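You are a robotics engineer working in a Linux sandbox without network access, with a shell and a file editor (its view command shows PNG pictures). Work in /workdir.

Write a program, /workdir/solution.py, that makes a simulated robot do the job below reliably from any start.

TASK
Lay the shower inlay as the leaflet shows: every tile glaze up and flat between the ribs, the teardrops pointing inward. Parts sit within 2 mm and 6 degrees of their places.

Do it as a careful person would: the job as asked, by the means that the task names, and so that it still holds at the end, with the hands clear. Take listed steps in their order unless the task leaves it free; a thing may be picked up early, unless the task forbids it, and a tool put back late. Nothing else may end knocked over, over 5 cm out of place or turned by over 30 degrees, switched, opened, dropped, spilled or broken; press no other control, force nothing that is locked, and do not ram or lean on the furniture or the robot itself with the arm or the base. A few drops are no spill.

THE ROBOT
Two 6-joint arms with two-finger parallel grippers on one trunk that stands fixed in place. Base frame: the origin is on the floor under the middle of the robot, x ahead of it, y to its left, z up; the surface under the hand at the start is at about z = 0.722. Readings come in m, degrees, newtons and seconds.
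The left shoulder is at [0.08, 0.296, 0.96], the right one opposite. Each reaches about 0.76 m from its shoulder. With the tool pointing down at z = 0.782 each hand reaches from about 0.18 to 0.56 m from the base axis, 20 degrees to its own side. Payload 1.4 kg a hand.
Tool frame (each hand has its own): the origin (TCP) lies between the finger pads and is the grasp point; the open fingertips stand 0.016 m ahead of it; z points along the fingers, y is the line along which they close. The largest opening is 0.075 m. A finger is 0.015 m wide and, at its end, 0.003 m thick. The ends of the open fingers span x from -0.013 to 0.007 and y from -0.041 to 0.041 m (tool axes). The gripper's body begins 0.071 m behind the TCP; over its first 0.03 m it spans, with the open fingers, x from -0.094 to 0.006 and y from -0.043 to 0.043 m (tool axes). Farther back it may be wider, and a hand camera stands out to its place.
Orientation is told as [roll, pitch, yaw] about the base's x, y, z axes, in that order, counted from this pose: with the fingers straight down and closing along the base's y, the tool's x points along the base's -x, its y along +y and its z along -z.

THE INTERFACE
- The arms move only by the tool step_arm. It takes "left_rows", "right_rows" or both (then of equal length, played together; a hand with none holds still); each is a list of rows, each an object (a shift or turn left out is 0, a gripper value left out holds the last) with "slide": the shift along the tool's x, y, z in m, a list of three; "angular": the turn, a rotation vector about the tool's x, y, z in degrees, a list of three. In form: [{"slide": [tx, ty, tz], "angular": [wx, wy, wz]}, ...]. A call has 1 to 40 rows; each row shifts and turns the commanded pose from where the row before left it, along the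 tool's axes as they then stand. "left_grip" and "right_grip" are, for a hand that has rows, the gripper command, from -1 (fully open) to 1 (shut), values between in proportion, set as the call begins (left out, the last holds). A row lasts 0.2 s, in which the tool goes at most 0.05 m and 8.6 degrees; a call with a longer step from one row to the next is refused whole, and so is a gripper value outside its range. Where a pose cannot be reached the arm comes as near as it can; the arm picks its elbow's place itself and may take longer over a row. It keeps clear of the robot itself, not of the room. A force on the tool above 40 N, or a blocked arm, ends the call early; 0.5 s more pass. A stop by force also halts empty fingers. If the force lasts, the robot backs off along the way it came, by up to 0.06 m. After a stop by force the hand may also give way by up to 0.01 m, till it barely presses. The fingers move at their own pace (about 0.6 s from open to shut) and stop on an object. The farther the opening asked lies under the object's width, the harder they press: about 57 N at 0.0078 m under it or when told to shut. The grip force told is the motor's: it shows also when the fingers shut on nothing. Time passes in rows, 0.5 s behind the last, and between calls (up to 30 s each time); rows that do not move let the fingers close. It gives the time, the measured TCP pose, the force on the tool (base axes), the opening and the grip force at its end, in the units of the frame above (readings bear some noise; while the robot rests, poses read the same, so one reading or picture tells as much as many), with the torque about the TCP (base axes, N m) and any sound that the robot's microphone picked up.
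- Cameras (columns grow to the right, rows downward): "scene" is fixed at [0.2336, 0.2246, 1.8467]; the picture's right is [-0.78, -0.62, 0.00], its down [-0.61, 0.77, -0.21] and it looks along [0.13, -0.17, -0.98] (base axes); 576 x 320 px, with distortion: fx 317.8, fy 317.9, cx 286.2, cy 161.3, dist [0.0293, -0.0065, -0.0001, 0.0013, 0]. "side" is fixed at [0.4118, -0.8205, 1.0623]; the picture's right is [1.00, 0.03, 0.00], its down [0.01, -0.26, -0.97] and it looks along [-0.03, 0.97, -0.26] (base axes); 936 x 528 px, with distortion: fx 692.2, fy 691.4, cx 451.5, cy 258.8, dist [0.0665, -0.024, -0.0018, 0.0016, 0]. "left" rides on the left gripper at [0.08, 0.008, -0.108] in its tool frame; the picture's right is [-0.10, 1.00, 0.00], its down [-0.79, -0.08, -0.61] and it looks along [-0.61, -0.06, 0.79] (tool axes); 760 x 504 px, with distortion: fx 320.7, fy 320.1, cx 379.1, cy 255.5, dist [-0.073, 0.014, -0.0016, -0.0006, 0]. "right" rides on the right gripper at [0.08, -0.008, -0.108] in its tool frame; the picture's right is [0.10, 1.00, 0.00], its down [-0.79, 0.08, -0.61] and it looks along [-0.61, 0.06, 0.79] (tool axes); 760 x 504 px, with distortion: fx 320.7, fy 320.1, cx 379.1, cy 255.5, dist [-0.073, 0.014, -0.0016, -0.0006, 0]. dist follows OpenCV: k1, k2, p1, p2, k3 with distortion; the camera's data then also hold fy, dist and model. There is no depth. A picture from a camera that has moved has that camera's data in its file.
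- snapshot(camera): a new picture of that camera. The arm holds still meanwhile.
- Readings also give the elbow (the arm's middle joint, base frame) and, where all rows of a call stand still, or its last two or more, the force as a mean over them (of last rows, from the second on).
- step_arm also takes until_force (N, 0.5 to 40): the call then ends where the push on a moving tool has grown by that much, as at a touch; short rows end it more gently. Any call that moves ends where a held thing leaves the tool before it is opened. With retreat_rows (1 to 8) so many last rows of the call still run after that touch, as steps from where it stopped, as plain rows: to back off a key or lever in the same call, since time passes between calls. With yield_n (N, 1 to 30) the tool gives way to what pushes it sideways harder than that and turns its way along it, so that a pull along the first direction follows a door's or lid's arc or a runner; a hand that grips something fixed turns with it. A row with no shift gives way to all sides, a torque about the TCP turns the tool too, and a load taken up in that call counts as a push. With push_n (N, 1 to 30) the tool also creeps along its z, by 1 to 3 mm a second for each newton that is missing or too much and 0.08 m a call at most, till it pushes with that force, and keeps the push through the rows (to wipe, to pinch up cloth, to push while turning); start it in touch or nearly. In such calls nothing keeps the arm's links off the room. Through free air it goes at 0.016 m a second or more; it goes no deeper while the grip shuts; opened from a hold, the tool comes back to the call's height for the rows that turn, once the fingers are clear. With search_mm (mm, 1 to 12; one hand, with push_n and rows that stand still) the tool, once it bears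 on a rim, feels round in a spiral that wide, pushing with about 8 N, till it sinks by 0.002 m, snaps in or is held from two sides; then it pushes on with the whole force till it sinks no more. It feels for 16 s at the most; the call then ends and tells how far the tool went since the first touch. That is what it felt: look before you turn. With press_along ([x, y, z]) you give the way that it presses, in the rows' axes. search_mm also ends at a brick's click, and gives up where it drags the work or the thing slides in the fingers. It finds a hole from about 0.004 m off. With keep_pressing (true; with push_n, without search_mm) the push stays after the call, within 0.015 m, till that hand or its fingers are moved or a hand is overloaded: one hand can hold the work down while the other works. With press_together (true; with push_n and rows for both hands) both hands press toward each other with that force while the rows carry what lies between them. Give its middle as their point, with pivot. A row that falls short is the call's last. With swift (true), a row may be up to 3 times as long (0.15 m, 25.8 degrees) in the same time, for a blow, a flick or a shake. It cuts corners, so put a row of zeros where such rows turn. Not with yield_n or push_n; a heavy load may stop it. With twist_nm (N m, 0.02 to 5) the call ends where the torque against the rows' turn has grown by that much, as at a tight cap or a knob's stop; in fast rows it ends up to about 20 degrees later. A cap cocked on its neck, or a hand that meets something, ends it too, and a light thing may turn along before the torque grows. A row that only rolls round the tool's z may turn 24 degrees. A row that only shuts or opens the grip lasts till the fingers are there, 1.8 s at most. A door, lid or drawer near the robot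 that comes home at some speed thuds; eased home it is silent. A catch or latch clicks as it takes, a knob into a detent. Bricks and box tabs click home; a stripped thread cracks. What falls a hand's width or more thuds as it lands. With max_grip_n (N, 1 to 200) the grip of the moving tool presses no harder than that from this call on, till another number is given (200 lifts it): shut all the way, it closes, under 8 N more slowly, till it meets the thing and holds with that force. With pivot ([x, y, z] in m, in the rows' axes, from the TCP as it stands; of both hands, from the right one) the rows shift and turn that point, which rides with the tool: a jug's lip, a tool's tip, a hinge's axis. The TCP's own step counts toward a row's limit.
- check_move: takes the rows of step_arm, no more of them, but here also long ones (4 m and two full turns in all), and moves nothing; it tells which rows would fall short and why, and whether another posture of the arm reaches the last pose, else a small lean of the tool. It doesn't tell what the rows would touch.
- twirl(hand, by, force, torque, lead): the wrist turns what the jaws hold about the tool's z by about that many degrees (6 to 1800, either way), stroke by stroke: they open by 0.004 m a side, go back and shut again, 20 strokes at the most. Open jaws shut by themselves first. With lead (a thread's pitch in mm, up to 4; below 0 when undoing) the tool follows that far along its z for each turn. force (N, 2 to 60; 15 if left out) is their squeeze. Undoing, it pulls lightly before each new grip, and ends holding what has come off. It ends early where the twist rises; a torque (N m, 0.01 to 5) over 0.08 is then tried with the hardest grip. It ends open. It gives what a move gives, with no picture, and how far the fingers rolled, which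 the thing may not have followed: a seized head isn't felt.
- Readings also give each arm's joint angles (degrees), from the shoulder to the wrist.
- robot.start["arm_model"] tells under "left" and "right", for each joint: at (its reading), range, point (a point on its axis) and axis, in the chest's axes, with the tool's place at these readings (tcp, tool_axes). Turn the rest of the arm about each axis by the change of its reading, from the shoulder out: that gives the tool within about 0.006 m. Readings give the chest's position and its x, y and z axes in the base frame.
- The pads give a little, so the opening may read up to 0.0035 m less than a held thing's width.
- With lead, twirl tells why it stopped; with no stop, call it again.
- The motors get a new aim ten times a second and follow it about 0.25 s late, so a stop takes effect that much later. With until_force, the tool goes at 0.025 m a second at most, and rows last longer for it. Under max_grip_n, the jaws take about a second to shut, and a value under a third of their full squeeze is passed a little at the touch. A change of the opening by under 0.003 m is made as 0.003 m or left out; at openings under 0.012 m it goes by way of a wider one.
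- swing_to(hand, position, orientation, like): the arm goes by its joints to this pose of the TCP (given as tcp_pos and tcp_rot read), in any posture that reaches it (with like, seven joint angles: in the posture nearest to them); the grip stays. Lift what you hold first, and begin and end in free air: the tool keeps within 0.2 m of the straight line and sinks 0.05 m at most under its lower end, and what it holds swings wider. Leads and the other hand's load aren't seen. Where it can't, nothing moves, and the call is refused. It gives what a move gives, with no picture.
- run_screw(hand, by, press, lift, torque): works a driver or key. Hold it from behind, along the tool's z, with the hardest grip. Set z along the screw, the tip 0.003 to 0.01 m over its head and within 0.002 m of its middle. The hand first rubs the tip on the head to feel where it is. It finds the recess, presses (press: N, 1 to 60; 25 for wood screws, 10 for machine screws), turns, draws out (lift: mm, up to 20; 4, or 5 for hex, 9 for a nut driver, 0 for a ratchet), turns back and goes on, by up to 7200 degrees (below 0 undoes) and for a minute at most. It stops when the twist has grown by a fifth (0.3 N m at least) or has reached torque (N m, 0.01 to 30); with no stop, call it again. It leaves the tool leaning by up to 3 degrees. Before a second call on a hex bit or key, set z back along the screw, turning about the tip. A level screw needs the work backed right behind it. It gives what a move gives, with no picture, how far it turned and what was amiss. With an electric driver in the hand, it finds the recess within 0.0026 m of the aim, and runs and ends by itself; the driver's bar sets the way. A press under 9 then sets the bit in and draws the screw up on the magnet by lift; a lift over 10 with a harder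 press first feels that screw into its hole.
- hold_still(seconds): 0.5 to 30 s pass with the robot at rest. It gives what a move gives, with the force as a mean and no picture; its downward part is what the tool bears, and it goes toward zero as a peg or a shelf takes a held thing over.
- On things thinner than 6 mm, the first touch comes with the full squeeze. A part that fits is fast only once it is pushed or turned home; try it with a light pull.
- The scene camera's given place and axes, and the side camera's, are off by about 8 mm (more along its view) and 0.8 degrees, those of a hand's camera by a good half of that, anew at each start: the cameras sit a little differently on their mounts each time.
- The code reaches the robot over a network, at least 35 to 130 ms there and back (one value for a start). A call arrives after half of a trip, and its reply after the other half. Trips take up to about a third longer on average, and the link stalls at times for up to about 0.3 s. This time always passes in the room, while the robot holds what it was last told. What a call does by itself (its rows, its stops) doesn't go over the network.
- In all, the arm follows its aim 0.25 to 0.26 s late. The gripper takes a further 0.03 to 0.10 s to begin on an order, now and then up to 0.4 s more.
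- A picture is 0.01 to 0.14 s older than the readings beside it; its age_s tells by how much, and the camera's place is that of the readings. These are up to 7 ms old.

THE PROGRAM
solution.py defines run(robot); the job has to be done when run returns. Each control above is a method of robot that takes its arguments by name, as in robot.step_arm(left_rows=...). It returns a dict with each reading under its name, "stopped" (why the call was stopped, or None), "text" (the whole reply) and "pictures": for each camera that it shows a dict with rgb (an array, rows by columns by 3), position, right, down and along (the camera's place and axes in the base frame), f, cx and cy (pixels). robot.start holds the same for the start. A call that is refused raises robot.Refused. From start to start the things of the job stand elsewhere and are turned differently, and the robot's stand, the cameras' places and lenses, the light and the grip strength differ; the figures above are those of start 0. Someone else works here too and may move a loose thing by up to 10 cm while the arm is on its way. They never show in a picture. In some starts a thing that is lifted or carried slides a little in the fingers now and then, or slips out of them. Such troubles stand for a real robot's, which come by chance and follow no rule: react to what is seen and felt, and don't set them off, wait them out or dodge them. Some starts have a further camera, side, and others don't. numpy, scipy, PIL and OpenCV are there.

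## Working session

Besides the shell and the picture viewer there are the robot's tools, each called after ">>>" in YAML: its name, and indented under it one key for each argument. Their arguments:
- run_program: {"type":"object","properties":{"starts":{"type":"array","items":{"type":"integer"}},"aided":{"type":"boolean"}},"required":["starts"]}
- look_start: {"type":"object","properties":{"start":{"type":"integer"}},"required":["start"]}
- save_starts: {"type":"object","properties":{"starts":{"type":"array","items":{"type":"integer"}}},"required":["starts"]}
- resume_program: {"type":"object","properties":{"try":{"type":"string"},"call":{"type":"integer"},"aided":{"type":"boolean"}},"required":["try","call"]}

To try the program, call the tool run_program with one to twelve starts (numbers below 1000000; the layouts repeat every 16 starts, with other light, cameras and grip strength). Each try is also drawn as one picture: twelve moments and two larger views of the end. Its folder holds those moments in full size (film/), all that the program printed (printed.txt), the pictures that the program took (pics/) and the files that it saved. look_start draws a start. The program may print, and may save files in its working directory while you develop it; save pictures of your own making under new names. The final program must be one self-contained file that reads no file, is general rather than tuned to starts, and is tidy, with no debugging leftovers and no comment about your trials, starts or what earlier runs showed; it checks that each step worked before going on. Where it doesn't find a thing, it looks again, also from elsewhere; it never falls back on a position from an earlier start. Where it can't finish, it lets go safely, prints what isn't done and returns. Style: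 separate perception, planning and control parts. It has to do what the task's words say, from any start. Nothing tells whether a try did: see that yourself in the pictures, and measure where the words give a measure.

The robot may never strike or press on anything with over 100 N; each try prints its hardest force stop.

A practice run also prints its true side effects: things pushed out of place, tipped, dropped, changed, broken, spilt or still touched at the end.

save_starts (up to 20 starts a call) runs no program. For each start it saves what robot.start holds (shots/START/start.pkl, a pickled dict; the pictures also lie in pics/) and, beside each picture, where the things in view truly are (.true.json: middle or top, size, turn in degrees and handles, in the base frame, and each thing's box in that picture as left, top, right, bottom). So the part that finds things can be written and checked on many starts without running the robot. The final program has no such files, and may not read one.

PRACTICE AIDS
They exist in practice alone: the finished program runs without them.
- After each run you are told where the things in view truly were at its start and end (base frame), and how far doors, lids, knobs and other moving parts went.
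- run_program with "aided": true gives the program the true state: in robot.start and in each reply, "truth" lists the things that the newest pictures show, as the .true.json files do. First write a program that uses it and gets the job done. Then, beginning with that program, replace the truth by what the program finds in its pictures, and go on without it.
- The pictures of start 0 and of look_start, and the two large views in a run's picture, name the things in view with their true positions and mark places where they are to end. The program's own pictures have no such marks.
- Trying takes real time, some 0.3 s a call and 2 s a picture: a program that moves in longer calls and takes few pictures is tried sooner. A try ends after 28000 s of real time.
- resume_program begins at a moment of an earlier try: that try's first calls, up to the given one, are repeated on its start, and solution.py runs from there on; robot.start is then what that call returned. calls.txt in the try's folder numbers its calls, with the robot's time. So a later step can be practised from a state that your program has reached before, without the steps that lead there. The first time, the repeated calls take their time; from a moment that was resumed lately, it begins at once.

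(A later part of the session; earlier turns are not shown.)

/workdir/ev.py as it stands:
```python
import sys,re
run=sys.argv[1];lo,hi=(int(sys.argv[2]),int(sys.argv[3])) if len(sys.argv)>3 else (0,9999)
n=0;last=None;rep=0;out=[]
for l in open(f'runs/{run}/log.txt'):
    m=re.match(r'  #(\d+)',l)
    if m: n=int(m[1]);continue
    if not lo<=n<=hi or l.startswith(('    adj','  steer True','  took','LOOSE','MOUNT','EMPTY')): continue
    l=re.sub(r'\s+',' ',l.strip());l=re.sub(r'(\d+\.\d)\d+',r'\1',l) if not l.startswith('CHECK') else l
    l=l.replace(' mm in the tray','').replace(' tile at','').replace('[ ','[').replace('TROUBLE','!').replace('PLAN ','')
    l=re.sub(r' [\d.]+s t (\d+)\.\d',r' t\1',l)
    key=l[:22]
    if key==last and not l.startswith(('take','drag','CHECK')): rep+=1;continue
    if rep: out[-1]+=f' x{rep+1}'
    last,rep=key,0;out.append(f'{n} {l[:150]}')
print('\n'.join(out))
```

>>> run_program:
  starts: [62,63,64,65,70,77,79,85,91,94,102,109]

```text
start 62: the program ran to its end; ended at 1054 s after 684 calls; force stops 0; side effects: none; picture: runs/029_start62/film.png
truly, at the start (base frame, m): teardrop tile middle [0.373, -0.23, 0.727], turned 175.0 degrees; white octagon tile middle [0.593, -0.136, 0.727], turned -73.0 degrees; white octagon tile middle [0.491, 0.322, 0.727], turned -90.0 degrees; teardrop tile middle [0.385, 0.208, 0.727], turned 161.0 degrees; white octagon tile middle [0.357, -0.141, 0.727], turned -95.0 degrees; red octagon tile middle [0.61, -0.223, 0.727], turned 94.0 degrees; red octagon tile middle [0.37, 0.336, 0.727], turned -107.0 degrees; white octagon tile middle [0.458, -0.127, 0.727], turned -19.0 degrees; teardrop tile middle [0.59, 0.215, 0.727], turned 168.0 degrees; white octagon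 tile middle [0.473, 0.237, 0.727], turned -114.0 degrees; white octagon tile middle [0.564, 0.317, 0.727], turned -86.0 degrees; teardrop tile middle [0.507, -0.258, 0.727], turned -121.0 degrees; black dot tile middle [0.437, -0.272, 0.727], turned -121.0 degrees; yellow dot tile middle [0.486, 0.459, 0.727], turned 130.0 degrees; black dot tile middle [0.485, -0.348, 0.727], turned -121.0 degrees; black dot tile middle [0.579, 0.438, 0.727], turned -113.0 degrees
truly, at the end (base frame, m): teardrop tile middle [0.557, -0.045, 0.739], turned 135.0 degrees; white octagon tile middle [0.556, 0.011, 0.739], turned -90.0 degrees; white octagon tile middle [0.443, 0.068, 0.739], turned -90.0 degrees; teardrop tile middle [0.443, 0.126, 0.739], turned -45.0 degrees; white octagon tile middle [0.443, 0.012, 0.739], turned -91.0 degrees; red octagon tile middle [0.5, 0.012, 0.739], turned 93.0 degrees; red octagon tile middle [0.5, 0.069, 0.739], turned -135.0 degrees; white octagon tile middle [0.499, -0.046, 0.739], turned 0.0 degrees; teardrop tile middle [0.557, 0.125, 0.739], turned -135.0 degrees; white octagon tile middle [0.557, 0.068, 0.739], turned -135.0 degrees; white octagon tile middle [0.5, 0.126, 0.739], turned -90.0 degrees; teardrop tile middle [0.443, -0.045, 0.739], turned 45.0 degrees; black dot tile middle [0.471, 0.097, 0.739], turned -136.0 degrees; yellow dot tile middle [0.472, 0.04, 0.739], turned 135.0 degrees; black dot tile middle [0.472, -0.017, 0.739], turned -135.0 degrees; black dot tile middle [0.528, 0.097, 0.739], turned -136.0 degrees
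The inlay is laid.

start 63: the program ran to its end; ended at 1228 s after 789 calls; force stops 0; side effects: none; picture: runs/029_start63/film.png
truly, at the start (base frame, m): teardrop tile middle [0.413, -0.258, 0.727], turned 180.0 degrees; white octagon tile middle [0.578, -0.155, 0.727], turned -91.0 degrees; white octagon tile middle [0.479, 0.32, 0.727], turned -174.0 degrees; teardrop tile middle [0.399, 0.208, 0.727], turned 98.0 degrees; white octagon tile middle [0.388, -0.151, 0.727], turned 17.0 degrees; red octagon tile middle [0.64, -0.246, 0.727], turned -169.0 degrees; red octagon tile middle [0.403, 0.301, 0.727], turned -92.0 degrees; white octagon tile middle [0.475, -0.138, 0.727], turned -72.0 degrees; teardrop tile middle [0.696, 0.11, 0.727], turned -144.0 degrees; white octagon tile middle [0.583, 0.217, 0.727], turned -122.0 degrees; white octagon tile middle [0.589, 0.323, 0.727], turned -97.0 degrees; teardrop tile middle [0.498, -0.246, 0.727], turned -103.0 degrees; black dot tile middle [0.521, -0.342, 0.727], turned -87.0 degrees; yellow dot tile middle [0.381, 0.364, 0.727], turned 104.0 degrees; black dot tile middle [0.395, -0.37, 0.727], turned -83.0 degrees; black dot tile middle [0.545, 0.407, 0.727], turned -23.0 degrees
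truly, at the end (base frame, m): teardrop tile middle [0.557, -0.046, 0.739], turned 135.0 degrees; white octagon tile middle [0.557, 0.011, 0.739], turned -89.0 degrees; white octagon tile middle [0.443, 0.068, 0.739], turned -180.0 degrees; teardrop tile middle [0.443, 0.125, 0.739], turned -45.0 degrees; white octagon tile middle [0.443, 0.012, 0.739], turned 0.0 degrees; red octagon tile middle [0.5, 0.012, 0.739], turned -135.0 degrees; red octagon tile middle [0.5, 0.068, 0.739], turned -135.0 degrees; white octagon tile middle [0.5, -0.045, 0.739], turned -46.0 degrees; teardrop tile middle [0.557, 0.125, 0.739], turned -135.0 degrees; white octagon tile middle [0.5, 0.125, 0.739], turned -135.0 degrees; white octagon tile middle [0.557, 0.068, 0.739], turned -90.0 degrees; teardrop tile middle [0.443, -0.046, 0.739], turned 45.0 degrees; black dot tile middle [0.529, -0.017, 0.739], turned -48.0 degrees; yellow dot tile middle [0.529, 0.04, 0.739], turned 134.0 degrees; black dot tile middle [0.472, -0.017, 0.739], turned -44.0 degrees; black dot tile middle [0.471, 0.097, 0.739], turned -45.0 degrees
The inlay is laid.

start 64: the program ran to its end; ended at 870 s after 543 calls; force stops 0; side effects: none; picture: runs/029_start64/film.png
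truly, at the start (base frame, m): teardrop tile middle [0.288, -0.143, 0.727], turned 15.0 degrees; white octagon tile middle [0.486, -0.044, 0.727], turned -91.0 degrees; white octagon tile middle [0.385, 0.423, 0.727], turned -92.0 degrees; teardrop tile middle [0.299, 0.321, 0.727], turned 90.0 degrees; white octagon tile middle [0.295, -0.026, 0.727], turned -79.0 degrees; red octagon tile middle [0.565, -0.144, 0.727], turned -90.0 degrees; red octagon tile middle [0.261, 0.401, 0.727], turned -104.0 degrees; white octagon tile middle [0.408, -0.059, 0.727], turned -89.0 degrees; teardrop tile middle [0.612, 0.214, 0.727], turned -149.0 degrees; white octagon tile middle [0.498, 0.342, 0.727], turned -88.0 degrees; white octagon tile middle [0.461, 0.421, 0.727], turned -79.0 degrees; teardrop tile middle [0.411, -0.144, 0.727], turned -172.0 degrees; black dot tile middle [0.349, -0.244, 0.727], turned -110.0 degrees; yellow dot tile middle [0.373, 0.536, 0.727], turned -71.0 degrees; black dot tile middle [0.279, -0.239, 0.727], turned -84.0 degrees; black dot tile middle [0.366, 0.481, 0.727], turned -65.0 degrees
truly, at the end (base frame, m): teardrop tile middle [0.343, 0.055, 0.739], turned 45.0 degrees; white octagon tile middle [0.4, 0.055, 0.739], turned -90.0 degrees; white octagon tile middle [0.343, 0.169, 0.739], turned -89.0 degrees; teardrop tile middle [0.343, 0.225, 0.739], turned -45.0 degrees; white octagon tile middle [0.457, 0.112, 0.739], turned -90.0 degrees; red octagon tile middle [0.4, 0.111, 0.739], turned -91.0 degrees; red octagon tile middle [0.4, 0.168, 0.739], turned -90.0 degrees; white octagon tile middle [0.343, 0.111, 0.739], turned -90.0 degrees; teardrop tile middle [0.457, 0.226, 0.739], turned -135.0 degrees; white octagon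 tile middle [0.4, 0.226, 0.739], turned -90.0 degrees; white octagon tile middle [0.457, 0.168, 0.739], turned -90.0 degrees; teardrop tile middle [0.458, 0.055, 0.739], turned 135.0 degrees; black dot tile middle [0.371, 0.197, 0.739], turned -135.0 degrees; yellow dot tile middle [0.429, 0.14, 0.739], turned -45.0 degrees; black dot tile middle [0.371, 0.083, 0.739], turned -44.0 degrees; black dot tile middle [0.428, 0.197, 0.739], turned -45.0 degrees
The inlay is laid.

start 65: the program ran to its end; ended at 873 s after 534 calls; force stops 0; side effects: none; picture: runs/029_start65/film.png
truly, at the start (base frame, m): teardrop tile middle [0.414, -0.259, 0.727], turned 109.0 degrees; white octagon tile middle [0.609, -0.152, 0.727], turned -60.0 degrees; white octagon tile middle [0.501, 0.331, 0.727], turned -73.0 degrees; teardrop tile middle [0.405, 0.226, 0.727], turned -140.0 degrees; white octagon tile middle [0.402, -0.158, 0.727], turned -93.0 degrees; red octagon tile middle [0.597, -0.256, 0.727], turned -101.0 degrees; red octagon tile middle [0.39, 0.34, 0.727], turned -101.0 degrees; white octagon tile middle [0.508, -0.146, 0.727], turned -93.0 degrees; teardrop tile middle [0.586, 0.239, 0.727], turned -176.0 degrees; white octagon tile middle [0.505, 0.253, 0.727], turned -93.0 degrees; white octagon tile middle [0.587, 0.323, 0.727], turned -110.0 degrees; teardrop tile middle [0.496, -0.229, 0.727], turned -95.0 degrees; black dot tile middle [0.488, -0.35, 0.727], turned -67.0 degrees; yellow dot tile middle [0.524, 0.421, 0.727], turned -96.0 degrees; black dot tile middle [0.366, -0.339, 0.727], turned 157.0 degrees; black dot tile middle [0.568, 0.395, 0.727], turned -124.0 degrees
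truly, at the end (base frame, m): teardrop tile middle [0.557, -0.045, 0.739], turned 135.0 degrees; white octagon tile middle [0.557, 0.012, 0.739], turned -45.0 degrees; white octagon tile middle [0.443, 0.069, 0.739], turned -90.0 degrees; teardrop tile middle [0.443, 0.126, 0.739], turned -46.0 degrees; white octagon tile middle [0.5, -0.045, 0.739], turned -90.0 degrees; red octagon tile middle [0.501, 0.011, 0.739], turned -90.0 degrees; red octagon tile middle [0.501, 0.069, 0.739], turned -135.0 degrees; white octagon tile middle [0.443, 0.012, 0.739], turned -90.0 degrees; teardrop tile middle [0.557, 0.125, 0.739], turned -135.0 degrees; white octagon tile middle [0.5, 0.125, 0.739], turned -90.0 degrees; white octagon tile middle [0.557, 0.068, 0.739], turned -91.0 degrees; teardrop tile middle [0.443, -0.046, 0.739], turned 45.0 degrees; black dot tile middle [0.472, -0.017, 0.739], turned -44.0 degrees; yellow dot tile middle [0.471, 0.04, 0.739], turned -134.0 degrees; black dot tile middle [0.471, 0.097, 0.739], turned 134.0 degrees; black dot tile middle [0.529, 0.097, 0.739], turned -135.0 degrees
The inlay is laid.

start 70: the program ran to its end; ended at 1139 s after 672 calls; force stops 0; side effects: none; picture: runs/029_start70/film.png
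truly, at the start (base frame, m): teardrop tile middle [0.413, -0.135, 0.727], turned 167.0 degrees; white octagon tile middle [0.621, -0.064, 0.727], turned -86.0 degrees; white octagon tile middle [0.501, 0.435, 0.727], turned -98.0 degrees; teardrop tile middle [0.397, 0.332, 0.727], turned -53.0 degrees; white octagon tile middle [0.395, -0.043, 0.727], turned -100.0 degrees; red octagon tile middle [0.569, -0.155, 0.727], turned -100.0 degrees; red octagon tile middle [0.396, 0.417, 0.727], turned -79.0 degrees; white octagon tile middle [0.518, -0.062, 0.727], turned -106.0 degrees; teardrop tile middle [0.581, 0.345, 0.727], turned -172.0 degrees; white octagon tile middle [0.498, 0.307, 0.727], turned -94.0 degrees; white octagon tile middle [0.669, 0.38, 0.727], turned -80.0 degrees; teardrop tile middle [0.491, -0.165, 0.727], turned -96.0 degrees; black dot tile middle [0.512, -0.226, 0.727], turned -79.0 degrees; yellow dot tile middle [0.416, 0.481, 0.727], turned -89.0 degrees; black dot tile middle [0.371, -0.232, 0.727], turned -120.0 degrees; black dot tile middle [0.585, 0.531, 0.727], turned -81.0 degrees
truly, at the end (base frame, m): teardrop tile middle [0.556, 0.054, 0.739], turned 134.0 degrees; white octagon tile middle [0.443, 0.167, 0.739], turned -89.0 degrees; white octagon tile middle [0.557, 0.168, 0.739], turned -90.0 degrees; teardrop tile middle [0.443, 0.225, 0.739], turned -45.0 degrees; white octagon tile middle [0.499, 0.054, 0.739], turned -90.0 degrees; red octagon tile middle [0.5, 0.111, 0.739], turned -90.0 degrees; red octagon tile middle [0.5, 0.168, 0.739], turned -90.0 degrees; white octagon tile middle [0.442, 0.111, 0.739], turned -88.0 degrees; teardrop tile middle [0.556, 0.225, 0.739], turned -135.0 degrees; white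 octagon tile middle [0.499, 0.225, 0.739], turned -90.0 degrees; white octagon tile middle [0.556, 0.11, 0.739], turned -45.0 degrees; teardrop tile middle [0.442, 0.053, 0.739], turned 45.0 degrees; black dot tile middle [0.471, 0.082, 0.739], turned -47.0 degrees; yellow dot tile middle [0.471, 0.139, 0.739], turned -44.0 degrees; black dot tile middle [0.471, 0.196, 0.739], turned -134.0 degrees; black dot tile middle [0.528, 0.197, 0.739], turned -45.0 degrees
The inlay is laid.

start 77: the program ran to its end; ended at 923 s after 590 calls; force stops 0; side effects: none; picture: runs/029_start77/film.png
truly, at the start (base frame, m): teardrop tile middle [0.403, -0.315, 0.727], turned -166.0 degrees; white octagon tile middle [0.604, -0.211, 0.727], turned -85.0 degrees; white octagon tile middle [0.492, 0.261, 0.727], turned -92.0 degrees; teardrop tile middle [0.38, 0.166, 0.727], turned -79.0 degrees; white octagon tile middle [0.364, -0.175, 0.727], turned -87.0 degrees; red octagon tile middle [0.59, -0.326, 0.727], turned -88.0 degrees; red octagon tile middle [0.366, 0.292, 0.727], turned -172.0 degrees; white octagon tile middle [0.513, -0.218, 0.727], turned -71.0 degrees; teardrop tile middle [0.597, 0.156, 0.727], turned 171.0 degrees; white octagon tile middle [0.513, 0.16, 0.727], turned -85.0 degrees; white octagon tile middle [0.583, 0.265, 0.727], turned -132.0 degrees; teardrop tile middle [0.506, -0.305, 0.727], turned -151.0 degrees; black dot tile middle [0.47, -0.38, 0.727], turned -96.0 degrees; yellow dot tile middle [0.427, 0.299, 0.727], turned -64.0 degrees; black dot tile middle [0.365, -0.409, 0.727], turned -175.0 degrees; black dot tile middle [0.48, 0.364, 0.727], turned -133.0 degrees
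truly, at the end (base frame, m): teardrop tile middle [0.442, -0.096, 0.739], turned 44.0 degrees; white octagon tile middle [0.557, -0.039, 0.739], turned -91.0 degrees; white octagon tile middle [0.5, 0.075, 0.739], turned -135.0 degrees; teardrop tile middle [0.443, 0.076, 0.739], turned -45.0 degrees; white octagon tile middle [0.443, -0.038, 0.739], turned -90.0 degrees; red octagon tile middle [0.5, -0.038, 0.739], turned -90.0 degrees; red octagon tile middle [0.499, 0.019, 0.739], turned 135.0 degrees; white octagon tile middle [0.5, -0.096, 0.739], turned -90.0 degrees; teardrop tile middle [0.557, 0.076, 0.739], turned -135.0 degrees; white octagon tile middle [0.442, 0.019, 0.739], turned -90.0 degrees; white octagon tile middle [0.557, 0.019, 0.739], turned -135.0 degrees; teardrop tile middle [0.557, -0.095, 0.739], turned 135.0 degrees; black dot tile middle [0.528, -0.067, 0.739], turned -45.0 degrees; yellow dot tile middle [0.472, -0.01, 0.739], turned -136.0 degrees; black dot tile middle [0.472, -0.067, 0.739], turned -133.0 degrees; black dot tile middle [0.471, 0.046, 0.739], turned -135.0 degrees
The inlay is laid.

start 79: the program ran to its end; ended at 1436 s after 838 calls; force stops 0; side effects: none; picture: runs/029_start79/film.png
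truly, at the start (base frame, m): teardrop tile middle [0.413, -0.258, 0.727], turned 180.0 degrees; white octagon tile middle [0.578, -0.155, 0.727], turned -91.0 degrees; white octagon tile middle [0.479, 0.32, 0.727], turned -174.0 degrees; teardrop tile middle [0.399, 0.208, 0.727], turned 98.0 degrees; white octagon tile middle [0.388, -0.151, 0.727], turned 17.0 degrees; red octagon tile middle [0.64, -0.246, 0.727], turned -169.0 degrees; red octagon tile middle [0.403, 0.301, 0.727], turned -92.0 degrees; white octagon tile middle [0.475, -0.138, 0.727], turned -72.0 degrees; teardrop tile middle [0.696, 0.11, 0.727], turned -144.0 degrees; white octagon tile middle [0.583, 0.217, 0.727], turned -122.0 degrees; white octagon tile middle [0.589, 0.323, 0.727], turned -97.0 degrees; teardrop tile middle [0.498, -0.246, 0.727], turned -103.0 degrees; black dot tile middle [0.521, -0.342, 0.727], turned -87.0 degrees; yellow dot tile middle [0.381, 0.364, 0.727], turned 104.0 degrees; black dot tile middle [0.395, -0.37, 0.727], turned -83.0 degrees; black dot tile middle [0.545, 0.407, 0.727], turned -23.0 degrees
truly, at the end (base frame, m): teardrop tile middle [0.557, -0.045, 0.739], turned 135.0 degrees; white octagon tile middle [0.557, 0.011, 0.739], turned -91.0 degrees; white octagon tile middle [0.443, 0.069, 0.739], turned 180.0 degrees; teardrop tile middle [0.443, 0.126, 0.739], turned -46.0 degrees; white octagon tile middle [0.444, 0.011, 0.739], turned 0.0 degrees; red octagon tile middle [0.501, 0.011, 0.739], turned -135.0 degrees; red octagon tile middle [0.5, 0.068, 0.739], turned -135.0 degrees; white octagon tile middle [0.5, -0.045, 0.739], turned -45.0 degrees; teardrop tile middle [0.557, 0.126, 0.739], turned -135.0 degrees; white octagon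 tile middle [0.5, 0.125, 0.739], turned -135.0 degrees; white octagon tile middle [0.557, 0.068, 0.739], turned -89.0 degrees; teardrop tile middle [0.443, -0.046, 0.739], turned 45.0 degrees; black dot tile middle [0.529, -0.017, 0.739], turned -45.0 degrees; yellow dot tile middle [0.529, 0.04, 0.739], turned 134.0 degrees; black dot tile middle [0.472, -0.017, 0.739], turned -45.0 degrees; black dot tile middle [0.472, 0.097, 0.739], turned -46.0 degrees
Not done: black tile at (28, 57) mm in the tray (empty).

start 85: the program ran to its end; ended at 916 s after 607 calls; force stops 0; side effects: none; picture: runs/029_start85/film.png
truly, at the start (base frame, m): teardrop tile middle [0.331, -0.307, 0.727], turned -155.0 degrees; white octagon tile middle [0.559, -0.183, 0.727], turned -100.0 degrees; white octagon tile middle [0.434, 0.263, 0.727], turned -83.0 degrees; teardrop tile middle [0.343, 0.17, 0.727], turned 107.0 degrees; white octagon tile middle [0.317, -0.178, 0.727], turned -87.0 degrees; red octagon tile middle [0.552, -0.31, 0.727], turned -111.0 degrees; red octagon tile middle [0.331, 0.272, 0.727], turned -78.0 degrees; white octagon tile middle [0.474, -0.187, 0.727], turned -68.0 degrees; teardrop tile middle [0.532, 0.183, 0.727], turned 169.0 degrees; white octagon tile middle [0.425, 0.185, 0.727], turned -101.0 degrees; white octagon tile middle [0.552, 0.268, 0.727], turned -95.0 degrees; teardrop tile middle [0.438, -0.275, 0.727], turned -76.0 degrees; black dot tile middle [0.44, -0.347, 0.727], turned -62.0 degrees; yellow dot tile middle [0.443, 0.374, 0.727], turned 150.0 degrees; black dot tile middle [0.411, -0.394, 0.727], turned -99.0 degrees; black dot tile middle [0.495, 0.37, 0.727], turned -27.0 degrees
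truly, at the end (base frame, m): teardrop tile middle [0.507, -0.096, 0.739], turned 135.0 degrees; white octagon tile middle [0.45, -0.095, 0.739], turned -90.0 degrees; white octagon tile middle [0.393, 0.018, 0.739], turned -90.0 degrees; teardrop tile middle [0.392, -0.096, 0.739], turned 45.0 degrees; white octagon tile middle [0.392, -0.039, 0.739], turned -91.0 degrees; red octagon tile middle [0.449, -0.039, 0.739], turned -90.0 degrees; red octagon tile middle [0.45, 0.018, 0.739], turned -89.0 degrees; white octagon tile middle [0.506, -0.039, 0.739], turned -45.0 degrees; teardrop tile middle [0.507, 0.076, 0.739], turned -135.0 degrees; white octagon tile middle [0.506, 0.019, 0.739], turned -135.0 degrees; white octagon tile middle [0.45, 0.076, 0.739], turned -91.0 degrees; teardrop tile middle [0.393, 0.076, 0.739], turned -45.0 degrees; black dot tile middle [0.422, 0.047, 0.739], turned -45.0 degrees; yellow dot tile middle [0.421, -0.01, 0.739], turned 135.0 degrees; black dot tile middle [0.421, -0.068, 0.739], turned -135.0 degrees; black dot tile middle [0.478, 0.047, 0.739], turned -43.0 degrees
The inlay is laid.

start 91: the program ran to its end; ended at 912 s after 590 calls; force stops 0; side effects: none; picture: runs/029_start91/film.png
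truly, at the start (base frame, m): teardrop tile middle [0.377, -0.33, 0.727], turned 156.0 degrees; white octagon tile middle [0.586, -0.246, 0.727], turned -134.0 degrees; white octagon tile middle [0.51, 0.223, 0.727], turned -85.0 degrees; teardrop tile middle [0.359, 0.12, 0.727], turned 87.0 degrees; white octagon tile middle [0.416, -0.228, 0.727], turned 162.0 degrees; red octagon tile middle [0.582, -0.33, 0.727], turned -90.0 degrees; red octagon tile middle [0.41, 0.219, 0.727], turned -97.0 degrees; white octagon tile middle [0.499, -0.231, 0.727], turned -74.0 degrees; teardrop tile middle [0.583, 0.136, 0.727], turned 167.0 degrees; white octagon tile middle [0.438, 0.115, 0.727], turned -99.0 degrees; white octagon tile middle [0.672, 0.125, 0.727], turned -126.0 degrees; teardrop tile middle [0.507, -0.356, 0.727], turned -82.0 degrees; black dot tile middle [0.447, -0.329, 0.727], turned -81.0 degrees; yellow dot tile middle [0.573, 0.206, 0.727], turned 128.0 degrees; black dot tile middle [0.375, -0.392, 0.727], turned -88.0 degrees; black dot tile middle [0.605, 0.298, 0.727], turned 106.0 degrees
truly, at the end (base frame, m): teardrop tile middle [0.557, -0.146, 0.739], turned 135.0 degrees; white octagon tile middle [0.5, -0.146, 0.739], turned -135.0 degrees; white octagon tile middle [0.442, -0.032, 0.739], turned -90.0 degrees; teardrop tile middle [0.443, -0.146, 0.739], turned 44.0 degrees; white octagon tile middle [0.557, -0.089, 0.739], turned -180.0 degrees; red octagon tile middle [0.5, -0.088, 0.739], turned -90.0 degrees; red octagon tile middle [0.5, -0.031, 0.739], turned -90.0 degrees; white octagon tile middle [0.442, -0.088, 0.739], turned -90.0 degrees; teardrop tile middle [0.556, 0.026, 0.739], turned -134.0 degrees; white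 octagon tile middle [0.5, 0.025, 0.739], turned -134.0 degrees; white octagon tile middle [0.557, -0.031, 0.739], turned -136.0 degrees; teardrop tile middle [0.442, 0.026, 0.739], turned -45.0 degrees; black dot tile middle [0.471, -0.003, 0.739], turned -45.0 degrees; yellow dot tile middle [0.528, -0.06, 0.739], turned 135.0 degrees; black dot tile middle [0.471, -0.117, 0.739], turned -45.0 degrees; black dot tile middle [0.528, -0.003, 0.739], turned 45.0 degrees
The inlay is laid.

start 94: the program ran to its end; ended at 1009 s after 561 calls; force stops 0; side effects: none; picture: runs/029_start94/film.png
truly, at the start (base frame, m): teardrop tile middle [0.373, -0.23, 0.727], turned 175.0 degrees; white octagon tile middle [0.593, -0.136, 0.727], turned -73.0 degrees; white octagon tile middle [0.491, 0.322, 0.727], turned -90.0 degrees; teardrop tile middle [0.385, 0.208, 0.727], turned 161.0 degrees; white octagon tile middle [0.357, -0.141, 0.727], turned -95.0 degrees; red octagon tile middle [0.61, -0.223, 0.727], turned 94.0 degrees; red octagon tile middle [0.37, 0.336, 0.727], turned -107.0 degrees; white octagon tile middle [0.458, -0.127, 0.727], turned -19.0 degrees; teardrop tile middle [0.59, 0.215, 0.727], turned 168.0 degrees; white octagon tile middle [0.473, 0.237, 0.727], turned -114.0 degrees; white octagon tile middle [0.564, 0.317, 0.727], turned -86.0 degrees; teardrop tile middle [0.507, -0.258, 0.727], turned -121.0 degrees; black dot tile middle [0.437, -0.272, 0.727], turned -121.0 degrees; yellow dot tile middle [0.486, 0.459, 0.727], turned 130.0 degrees; black dot tile middle [0.485, -0.348, 0.727], turned -121.0 degrees; black dot tile middle [0.579, 0.438, 0.727], turned -113.0 degrees
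truly, at the end (base frame, m): teardrop tile middle [0.557, -0.045, 0.739], turned 135.0 degrees; white octagon tile middle [0.557, 0.012, 0.739], turned -90.0 degrees; white octagon tile middle [0.443, 0.068, 0.739], turned -90.0 degrees; teardrop tile middle [0.443, 0.125, 0.739], turned -45.0 degrees; white octagon tile middle [0.443, 0.012, 0.739], turned -90.0 degrees; red octagon tile middle [0.5, 0.012, 0.739], turned 91.0 degrees; red octagon tile middle [0.5, 0.068, 0.739], turned 134.0 degrees; white octagon tile middle [0.5, -0.046, 0.739], turned -1.0 degrees; teardrop tile middle [0.557, 0.126, 0.739], turned -135.0 degrees; white octagon tile middle [0.557, 0.068, 0.739], turned -135.0 degrees; white octagon tile middle [0.5, 0.126, 0.739], turned -90.0 degrees; teardrop tile middle [0.443, -0.045, 0.739], turned 45.0 degrees; black dot tile middle [0.471, 0.097, 0.739], turned -135.0 degrees; yellow dot tile middle [0.471, 0.04, 0.739], turned 136.0 degrees; black dot tile middle [0.471, -0.017, 0.739], turned -136.0 degrees; black dot tile middle [0.528, 0.097, 0.739], turned -135.0 degrees
The inlay is laid.

start 102: the program ran to its end; ended at 950 s after 623 calls; force stops 0; side effects: none; picture: runs/029_start102/film.png
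truly, at the start (base frame, m): teardrop tile middle [0.413, -0.135, 0.727], turned 167.0 degrees; white octagon tile middle [0.621, -0.064, 0.727], turned -86.0 degrees; white octagon tile middle [0.501, 0.435, 0.727], turned -98.0 degrees; teardrop tile middle [0.397, 0.332, 0.727], turned -53.0 degrees; white octagon tile middle [0.395, -0.043, 0.727], turned -100.0 degrees; red octagon tile middle [0.569, -0.155, 0.727], turned -100.0 degrees; red octagon tile middle [0.396, 0.417, 0.727], turned -79.0 degrees; white octagon tile middle [0.518, -0.062, 0.727], turned -106.0 degrees; teardrop tile middle [0.581, 0.345, 0.727], turned -172.0 degrees; white octagon tile middle [0.498, 0.307, 0.727], turned -94.0 degrees; white octagon tile middle [0.669, 0.38, 0.727], turned -80.0 degrees; teardrop tile middle [0.491, -0.165, 0.727], turned -96.0 degrees; black dot tile middle [0.512, -0.226, 0.727], turned -79.0 degrees; yellow dot tile middle [0.416, 0.481, 0.727], turned -89.0 degrees; black dot tile middle [0.371, -0.232, 0.727], turned -120.0 degrees; black dot tile middle [0.585, 0.531, 0.727], turned -81.0 degrees
truly, at the end (base frame, m): teardrop tile middle [0.557, 0.054, 0.739], turned 134.0 degrees; white octagon tile middle [0.443, 0.168, 0.739], turned -89.0 degrees; white octagon tile middle [0.557, 0.168, 0.739], turned -90.0 degrees; teardrop tile middle [0.443, 0.225, 0.739], turned -46.0 degrees; white octagon tile middle [0.5, 0.054, 0.739], turned -90.0 degrees; red octagon tile middle [0.501, 0.111, 0.739], turned -90.0 degrees; red octagon tile middle [0.5, 0.168, 0.739], turned -90.0 degrees; white octagon tile middle [0.443, 0.11, 0.739], turned -90.0 degrees; teardrop tile middle [0.557, 0.225, 0.739], turned -135.0 degrees; white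 octagon tile middle [0.501, 0.224, 0.739], turned -90.0 degrees; white octagon tile middle [0.557, 0.111, 0.739], turned -45.0 degrees; teardrop tile middle [0.443, 0.054, 0.739], turned 45.0 degrees; black dot tile middle [0.472, 0.082, 0.739], turned -45.0 degrees; yellow dot tile middle [0.472, 0.14, 0.739], turned -45.0 degrees; black dot tile middle [0.472, 0.196, 0.739], turned -135.0 degrees; black dot tile middle [0.529, 0.196, 0.739], turned -45.0 degrees
The inlay is laid.

start 109: the program ran to its end; ended at 1076 s after 712 calls; force stops 0; side effects: none; picture: runs/029_start109/film.png
truly, at the start (base frame, m): teardrop tile middle [0.403, -0.315, 0.727], turned -166.0 degrees; white octagon tile middle [0.604, -0.211, 0.727], turned -85.0 degrees; white octagon tile middle [0.492, 0.261, 0.727], turned -92.0 degrees; teardrop tile middle [0.38, 0.166, 0.727], turned -79.0 degrees; white octagon tile middle [0.364, -0.175, 0.727], turned -87.0 degrees; red octagon tile middle [0.59, -0.326, 0.727], turned -88.0 degrees; red octagon tile middle [0.366, 0.292, 0.727], turned -172.0 degrees; white octagon tile middle [0.513, -0.218, 0.727], turned -71.0 degrees; teardrop tile middle [0.597, 0.156, 0.727], turned 171.0 degrees; white octagon tile middle [0.513, 0.16, 0.727], turned -85.0 degrees; white octagon tile middle [0.583, 0.265, 0.727], turned -132.0 degrees; teardrop tile middle [0.506, -0.305, 0.727], turned -151.0 degrees; black dot tile middle [0.47, -0.38, 0.727], turned -96.0 degrees; yellow dot tile middle [0.427, 0.299, 0.727], turned -64.0 degrees; black dot tile middle [0.365, -0.409, 0.727], turned -175.0 degrees; black dot tile middle [0.48, 0.364, 0.727], turned -133.0 degrees
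truly, at the end (base frame, m): teardrop tile middle [0.445, -0.096, 0.739], turned 44.0 degrees; white octagon tile middle [0.56, -0.039, 0.739], turned -92.0 degrees; white octagon tile middle [0.503, 0.074, 0.739], turned -135.0 degrees; teardrop tile middle [0.446, 0.075, 0.739], turned -45.0 degrees; white octagon tile middle [0.445, -0.039, 0.739], turned -90.0 degrees; red octagon tile middle [0.503, -0.039, 0.739], turned -90.0 degrees; red octagon tile middle [0.503, 0.018, 0.739], turned 136.0 degrees; white octagon tile middle [0.503, -0.096, 0.739], turned -90.0 degrees; teardrop tile middle [0.56, 0.075, 0.739], turned -134.0 degrees; white octagon tile middle [0.446, 0.018, 0.739], turned -89.0 degrees; white octagon tile middle [0.56, 0.018, 0.739], turned -134.0 degrees; teardrop tile middle [0.559, -0.096, 0.739], turned 134.0 degrees; black dot tile middle [0.532, -0.068, 0.739], turned -45.0 degrees; yellow dot tile middle [0.474, -0.011, 0.739], turned -135.0 degrees; black dot tile middle [0.474, -0.068, 0.739], turned -135.0 degrees; black dot tile middle [0.474, 0.046, 0.739], turned -136.0 degrees
The inlay is laid.
```

```bash
cd /workdir && ls runs | tail -15 && python ev.py 029_start79 | grep -v ' take \|seated' | cut -c1-260 | tail -80
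```

```text
028_start59
028_start60
028_start61
029_start102
029_start109
029_start62
029_start63
029_start64
029_start65
029_start70
029_start77
029_start79
029_start85
029_start91
029_start94
10 TRAY 0.5 0.0 -3.9 missing set() looks 11
10 drag green right 10.4 [662.1 -57.7 722. ] [98.3 -0. 0. ] spot [-55.2 -12.4 17.3] att [-88.0 -0. 30. ] way [-51.9 -30. ] None t106
26 drag green left 11.0 [714.6 308.5 722. ] [66.6 -0. 0. ] spot [55.9 -11.9 17.7] att [94.5 0. -40. ] way [-80. 0.] None t122
31 drag green left 11.0 [713.1 310.2 722. ] [66.5 -0. 0. ] spot [55.9 -11.9 17.7] att [94.7 0. -40. ] way [-80. 0.] None t219
47 steer False z 3.2 err [-0.2 -1.6 3.8] [0.1 -0.4 -0.1]
47 ! the tile did not come to its place
54 steer False z 3.2 err [-0.1 -1.9 4.3] [0.0 -0.0 -0.6]
54 ! the tile did not come to its place
61 steer False z 3.2 err [-0.2 -1.7 4.4] [0.3 0.0 -0.5]
61 ! the tile did not come to its place
186 steer False z 6.0 err [0.7 1.0 -0.1 ] [-0.1 0.2 -0.2]
186 ! the tile did not come to its place
191 drag blue left 6.4 [702.0 106.2 722. ] [-148.1 -0. 0. ] spot [4.7 -9.9 11.7] att [-106.5 -0. 40. ] way [-51.9 30. ] None t650
195 drag blue left 6.2 [682.7 111.7 722. ] [-161.0 -0. 0. ] spot [0.5 -11.4 11.3] att [73.9 -0. -30. ] way [-35. 60.6] None t752
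249 ! the tile is not where it was
249 drag black right 6.3 [399.7 -66.0 722. ] [-2.9 -0. 0. ] spot [-5.6 0.6 10.7 ] att [-70.0 -10. -15. ] way [25.9 -15. ] None t959
250 ! the tile is not where it was
250 drag black right 6.8 [704.2 -278.7 722. ] [25.9 -0. 0. ] spot [4.8 -2.8 11.7] att [-103.1 -0. 40. ] way [-70. 0.] None t1010
266 steer False z 8.5 err [4.1 -1.4 2.9] [-0.2 -0.6 -0.7]
266 ! the tile did not come to its place
275 steer False z 8.5 err [5.5 0.2 3.7] [0.2 1.5 0.0]
275 ! the tile did not come to its place
282 steer False z 9.0 err [3.6 -0.2 5.0] [0.1 1.0 0.1]
282 ! the tile did not come to its place
291 steer False z 8.7 err [5.9 0.7 3.3] [0.2 1.8 0.1]
291 ! the tile did not come to its place
297 steer False z 8.5 err [4.2 -0.1 5.0] [0.1 1.1 0.0]
297 ! the tile did not come to its place
297 !! play right stopped in row 9 (right hand): the force on the tool changed by as much as was asked; the commanded pose now lies on the row's line, as 
303 NO ['black (28, 57)', 'black (28, -57)', 'black (-28, 57)', 'black (-28, -57)', 'yellow (28, 0)', 'yellow (-28, 0)'] [] 0.0s
303 ! no tile can be had
309 NO ['black (28, 57)', 'black (28, -57)', 'black (-28, 57)', 'black (-28, -57)', 'yellow (28, 0)', 'yellow (-28, 0)'] [] 0.0s
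309 ! no tile can be had
315 NO ['black (28, 57)', 'black (28, -57)', 'black (-28, 57)', 'black (-28, -57)', 'yellow (28, 0)', 'yellow (-28, 0)'] [] 0.0s
315 ! no tile can be had
318 NO ['black (28, 57)', 'black (28, -57)', 'black (-28, 57)', 'black (-28, -57)', 'yellow (28, 0)', 'yellow (-28, 0)'] [('black', array([0.4, -0.0]))] 1
318 ! no tile can be had
318 NO ['black (28, 57)', 'black (28, -57)', 'black (-28, 57)', 'black (-28, -57)', 'yellow (28, 0)', 'yellow (-28, 0)'] [('black', array([0.4, -0.0]))] 1
318 ! no tile can be had
318 NO ['black (28, 57)', 'black (28, -57)', 'black (-28, 57)', 'black (-28, -57)', 'yellow (28, 0)', 'yellow (-28, 0)'] [('black', array([0.4, -0.0]))] 1
318 ! no tile can be had
318 NO ['black (28, 57)', 'black (28, -57)', 'black (-28, 57)', 'black (-28, -57)', 'yellow (28, 0)', 'yellow (-28, 0)'] [('black', array([0.4, -0.0]))] 1
318 ! no tile can be had
318 NO ['black (28, 57)', 'black (28, -57)', 'black (-28, 57)', 'black (-28, -57)', 'yellow (28, 0)', 'yellow (-28, 0)'] [('black', array([0.4, -0.0]))] 1
318 ! no tile can be had
318 NO ['black (28, 57)', 'black (28, -57)', 'black (-28, 57)', 'black (-28, -57)', 'yellow (28, 0)', 'yellow (-28, 0)'] [('black', array([0.4, -0.0]))] 1
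318 ! no tile can be had
320 INSPECT [15]
323 NO ['black (28, 57)', 'black (28, -57)', 'black (-28, 57)', 'black (-28, -57)', 'yellow (28, 0)', 'yellow (-28, 0)'] [('black', array([0.4, -0.0]))] 1
323 ! no tile can be had
323 NO ['black (28, 57)', 'black (28, -57)', 'black (-28, 57)', 'black (-28, -57)', 'yellow (28, 0)', 'yellow (-28, 0)'] [('black', array([0.4, -0.0]))] 1
323 ! no tile can be had
323 NO ['black (28, 57)', 'black (28, -57)', 'black (-28, 57)', 'black (-28, -57)', 'yellow (28, 0)', 'yellow (-28, 0)'] [('black', array([0.4, -0.0]))] 1
323 ! no tile can be had
323 NO ['black (28, 57)', 'black (28, -57)', 'black (-28, 57)', 'black (-28, -57)', 'yellow (28, 0)', 'yellow (-28, 0)'] [('black', array([0.4, -0.0]))] 1
323 ! no tile can be had
323 NO ['black (28, 57)', 'black (28, -57)', 'black (-28, 57)', 'black (-28, -57)', 'yellow (28, 0)', 'yellow (-28, 0)'] [('black', array([0.4, -0.0]))] 1
323 ! no tile can be had
323 NO ['black (28, 57)', 'black (28, -57)', 'black (-28, 57)', 'black (-28, -57)', 'yellow (28, 0)', 'yellow (-28, 0)'] [('black', array([0.4, -0.0]))] 1
323 ! no tile can be had
323 NO ['black (28, 57)', 'black (28, -57)', 'black (-28, 57)', 'black (-28, -57)', 'yellow (28, 0)', 'yellow (-28, 0)'] [('black', array([0.4, -0.0]))] 1
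323 ! no tile can be had
323 NO ['black (28, 57)', 'black (28, -57)', 'black (-28, 57)', 'black (-28, -57)', 'yellow (28, 0)', 'yellow (-28, 0)'] [('black', array([0.4, -0.0]))] 1
323 ! no tile can be had
323 NO ['black (28, 57)', 'black (28, -57)', 'black (-28, 57)', 'black (-28, -57)', 'yellow (28, 0)', 'yellow (-28, 0)'] [('black', array([0.4, -0.0]))] 1
323 ! no tile can be had
323 NO ['black (28, 57)', 'black (28, -57)', 'black (-28, 57)', 'black (-28, -57)', 'yellow (28, 0)', 'yellow (-28, 0)'] [('black', array([0.4, -0.0]))] 1
323 ! no tile can be had
323 END cpu 141 looks 324
```

```bash
cd /workdir && cat fin.py && cat ev.py && cat show.py && wc -l src/*.py
```

```text
from show import *
import re,os
ims=[]
for run in sys.argv[1:]:
    L=load(run);best=None
    txt=open(f'runs/{run}/log.txt').read();tail=txt[txt.rindex('INSPECT'):]
    n=int(re.findall(r'#(\d+)',txt[:txt.rindex('INSPECT')])[-int(os.environ.get("K",1))])
    e=L[n];v=mkview(e)
    u,w=np.meshgrid(np.arange(-120,120,.65),np.arange(-130,130,.65),indexing='ij')
    p=v.pixels_of(apply(e['tray'],np.c_[u.ravel(),w.ravel(),np.full(u.size,10)]*MM)).reshape(*u.shape,2).astype(np.float32)
    im=cv2.remap(v.rgb,p[...,0],p[...,1],cv2.INTER_CUBIC);cv2.putText(im,run[-7:]+('+' if 'PLAN' in tail else ''),(4,14),0,.5,(255,0,255),2);ims.append(im)
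while len(ims)%4: ims.append(ims[0]*0)
cv2.imwrite('tmp/v.png',np.vstack([np.hstack(ims[i:i+4]) for i in range(0,len(ims),4)])[...,::-1])
import sys,re
run=sys.argv[1];lo,hi=(int(sys.argv[2]),int(sys.argv[3])) if len(sys.argv)>3 else (0,9999)
n=0;last=None;rep=0;out=[]
for l in open(f'runs/{run}/log.txt'):
    m=re.match(r'  #(\d+)',l)
    if m: n=int(m[1]);continue
    if not lo<=n<=hi or l.startswith(('    adj','  steer True','  took','LOOSE','MOUNT','EMPTY')): continue
    l=re.sub(r'\s+',' ',l.strip());l=re.sub(r'(\d+\.\d)\d+',r'\1',l) if not l.startswith('CHECK') else l
    l=l.replace(' mm in the tray','').replace(' tile at','').replace('[ ','[').replace('TROUBLE','!').replace('PLAN ','')
    l=re.sub(r' [\d.]+s t (\d+)\.\d',r' t\1',l)
    key=l[:22]
    if key==last and not l.startswith(('take','drag','CHECK')): rep+=1;continue
    if rep: out[-1]+=f' x{rep+1}'
    last,rep=key,0;out.append(f'{n} {l[:150]}')
print('\n'.join(out))
from core import *
import pickle,sys
np.set_printoptions(suppress=True,linewidth=200,precision=2)
U=np.r_[[57.3]*3,[1e3]*3]
def load(run):
    D=pickle.load(open(f'runs/{run}/log.pkl','rb'));return D['log']
def mkview(e):
    e=dict(e);e['rgb']=cv2.imdecode(e['rgb'],1);return View(e,e['hand'],e['cov'],e['mount'],e['opening'])
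def outline(im,v,kind,T,col,k=1,o0=(0,0)):
    t=Tile(kind,T);o=tile_outline(t.shape);n=20
    o=np.concatenate([np.linspace(a,b,n) for a,b in zip(o,np.roll(o,-1,0))])
    p=v.pixels_of(apply(T,np.c_[o,np.full(len(o),t.height)]))
    cv2.polylines(im,[np.round(((p-o0+.5)*k-.5)*16).astype(np.int32)],True,col,1,cv2.LINE_AA,4)
def panel(e,n,crop=None,k=1,draw=True):
    v=mkview(e);x0,y0,w,h=crop or (0,0,760,504)
    im=cv2.resize(v.rgb[y0:y0+h,x0:x0+w],None,fx=k,fy=k,interpolation=cv2.INTER_CUBIC if k>1 else cv2.INTER_AREA)
    if draw:
        for kind,T,sc,*_ in e['loose']:
            if share_in_view(v,Tile(kind,T))>.1: outline(im,v,kind,T,(255,0,255) if sc>.6 else (0,255,255),k,(x0,y0))
        for kind,T,sc,*_ in e['extra']+([e['load']] if e['load'] else []): outline(im,v,kind,T,(255,0,0),k,(x0,y0))
    cv2.putText(im,str(n),(4,18),0,.6,(255,255,0),2);return im
if __name__=='__main__':
    L=load(sys.argv[1]);ns=[int(x) for x in sys.argv[2].split(',')];mode=sys.argv[3] if len(sys.argv)>3 else 'f'
    crop,k,c={'f':(None,.66,3),'c':((230,0,300,340),1.25,4),'z':((280,130,200,200),2,4),'F':(None,1,2)}[mode[0]]
    ims=[panel(L[n],n,crop,k,'n' not in mode) for n in ns];c=min(c,len(ims))
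    while len(ims)%c: ims.append(ims[0]*0)
    cv2.imwrite('tmp/v.png',np.vstack([np.hstack(ims[i:i+c]) for i in range(0,len(ims),c)])[...,::-1])
    63 src/00_head.py
   114 src/10_geometry.py
   165 src/20_models.py
   330 src/30_vision.py
   226 src/40_detect.py
   209 src/42_strays.py
   323 src/45_world.py
   168 src/50_kinematics.py
   101 src/60_paths.py
   435 src/65_plans.py
   119 src/70_hand.py
   166 src/80_skills.py
   189 src/90_job.py
  2608 total
```

```bash
cd /workdir && python ev.py 029_start79 225 320 | cut -c1-220; cat runs/029_start79/printed.txt | tail -5; ls runs/029_start79 | head -20
```

```text
231 CHECK black (-28, 57) 16 filled 231 1 seated +0.17/0.58 [0.82] [-0.47]
231 take black right 1.1 [498.0 -332.6 722. ] [-0.7 -0. 0. ] grasp [90. -15. 0.] [-0. -6.2 5. ] 33.8 black (28, -57) t856
239 CHECK black (28, -57) 15 filled 238 2 seated +0.02/0.10 +0.33/0.58 [0.89 0.9 ] [-0.7 -0.51]
239 take yellow left 1.4 [405.9 381.8 722. ] [9.7 -0. 0. ] grasp [-90. 20. 0.] [0. 1.3 5. ] 33.8 yellow (28, 0) t914
248 CHECK yellow (28, 0) 18 filled 248 1 seated +0.40/1.13 [1.] [-0.72]
248 take black left 1.7 [413.2 181.0 722. ] [6.4 -0. 0. ] grasp [90. -15. 0.] [-0. -6.2 5. ] 33.8 black (28, 57) t986
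249 ! the tile is not where it was
249 drag black right 6.3 [399.7 -66.0 722. ] [-2.9 -0. 0. ] spot [-5.6 0.6 10.7 ] att [-70.0 -10. -15. ] way [25.9 -15. ] None t959
250 ! the tile is not where it was
250 drag black right 6.8 [704.2 -278.7 722. ] [25.9 -0. 0. ] spot [4.8 -2.8 11.7] att [-103.1 -0. 40. ] way [-70. 0.] None t1010
254 take black right 3.1 [678.5 -280.1 722. ] [26.2 -0. 0. ] grasp [-0. 40. 0.] [0.5 0. 5. ] 33.8 black (28, 57) t1032
266 steer False z 8.5 err [4.1 -1.4 2.9] [-0.2 -0.6 -0.7]
266 ! the tile did not come to its place
275 steer False z 8.5 err [5.5 0.2 3.7] [0.2 1.5 0.0]
275 ! the tile did not come to its place
282 steer False z 9.0 err [3.6 -0.2 5.0] [0.1 1.0 0.1]
282 ! the tile did not come to its place
291 steer False z 8.7 err [5.9 0.7 3.3] [0.2 1.8 0.1]
291 ! the tile did not come to its place
297 steer False z 8.5 err [4.2 -0.1 5.0] [0.1 1.1 0.0]
297 ! the tile did not come to its place
297 !! play right stopped in row 9 (right hand): the force on the tool changed by as much as was asked; the commanded pose now lies on the row's line, as 
303 NO ['black (28, 57)', 'black (28, -57)', 'black (-28, 57)', 'black (-28, -57)', 'yellow (28, 0)', 'yellow (-28, 0)'] [] 0.0s
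303 ! no tile can be had
309 NO ['black (28, 57)', 'black (28, -57)', 'black (-28, 57)', 'black (-28, -57)', 'yellow (28, 0)', 'yellow (-28, 0)'] [] 0.0s
309 ! no tile can be had
315 NO ['black (28, 57)', 'black (28, -57)', 'black (-28, 57)', 'black (-28, -57)', 'yellow (28, 0)', 'yellow (-28, 0)'] [] 0.0s
315 ! no tile can be had
318 NO ['black (28, 57)', 'black (28, -57)', 'black (-28, 57)', 'black (-28, -57)', 'yellow (28, 0)', 'yellow (-28, 0)'] [('black', array([0.4, -0.0]))] 1
318 ! no tile can be had
318 NO ['black (28, 57)', 'black (28, -57)', 'black (-28, 57)', 'black (-28, -57)', 'yellow (28, 0)', 'yellow (-28, 0)'] [('black', array([0.4, -0.0]))] 1
318 ! no tile can be had
318 NO ['black (28, 57)', 'black (28, -57)', 'black (-28, 57)', 'black (-28, -57)', 'yellow (28, 0)', 'yellow (-28, 0)'] [('black', array([0.4, -0.0]))] 1
318 ! no tile can be had
318 NO ['black (28, 57)', 'black (28, -57)', 'black (-28, 57)', 'black (-28, -57)', 'yellow (28, 0)', 'yellow (-28, 0)'] [('black', array([0.4, -0.0]))] 1
318 ! no tile can be had
318 NO ['black (28, 57)', 'black (28, -57)', 'black (-28, 57)', 'black (-28, -57)', 'yellow (28, 0)', 'yellow (-28, 0)'] [('black', array([0.4, -0.0]))] 1
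318 ! no tile can be had
318 NO ['black (28, 57)', 'black (28, -57)', 'black (-28, 57)', 'black (-28, -57)', 'yellow (28, 0)', 'yellow (-28, 0)'] [('black', array([0.4, -0.0]))] 1
318 ! no tile can be had
320 INSPECT [15]
Not done: black tile at (28, 57) mm in the tray (empty).
calls.txt
film
film.png
log.pkl
log.txt
pics
printed.txt
solution.py
```

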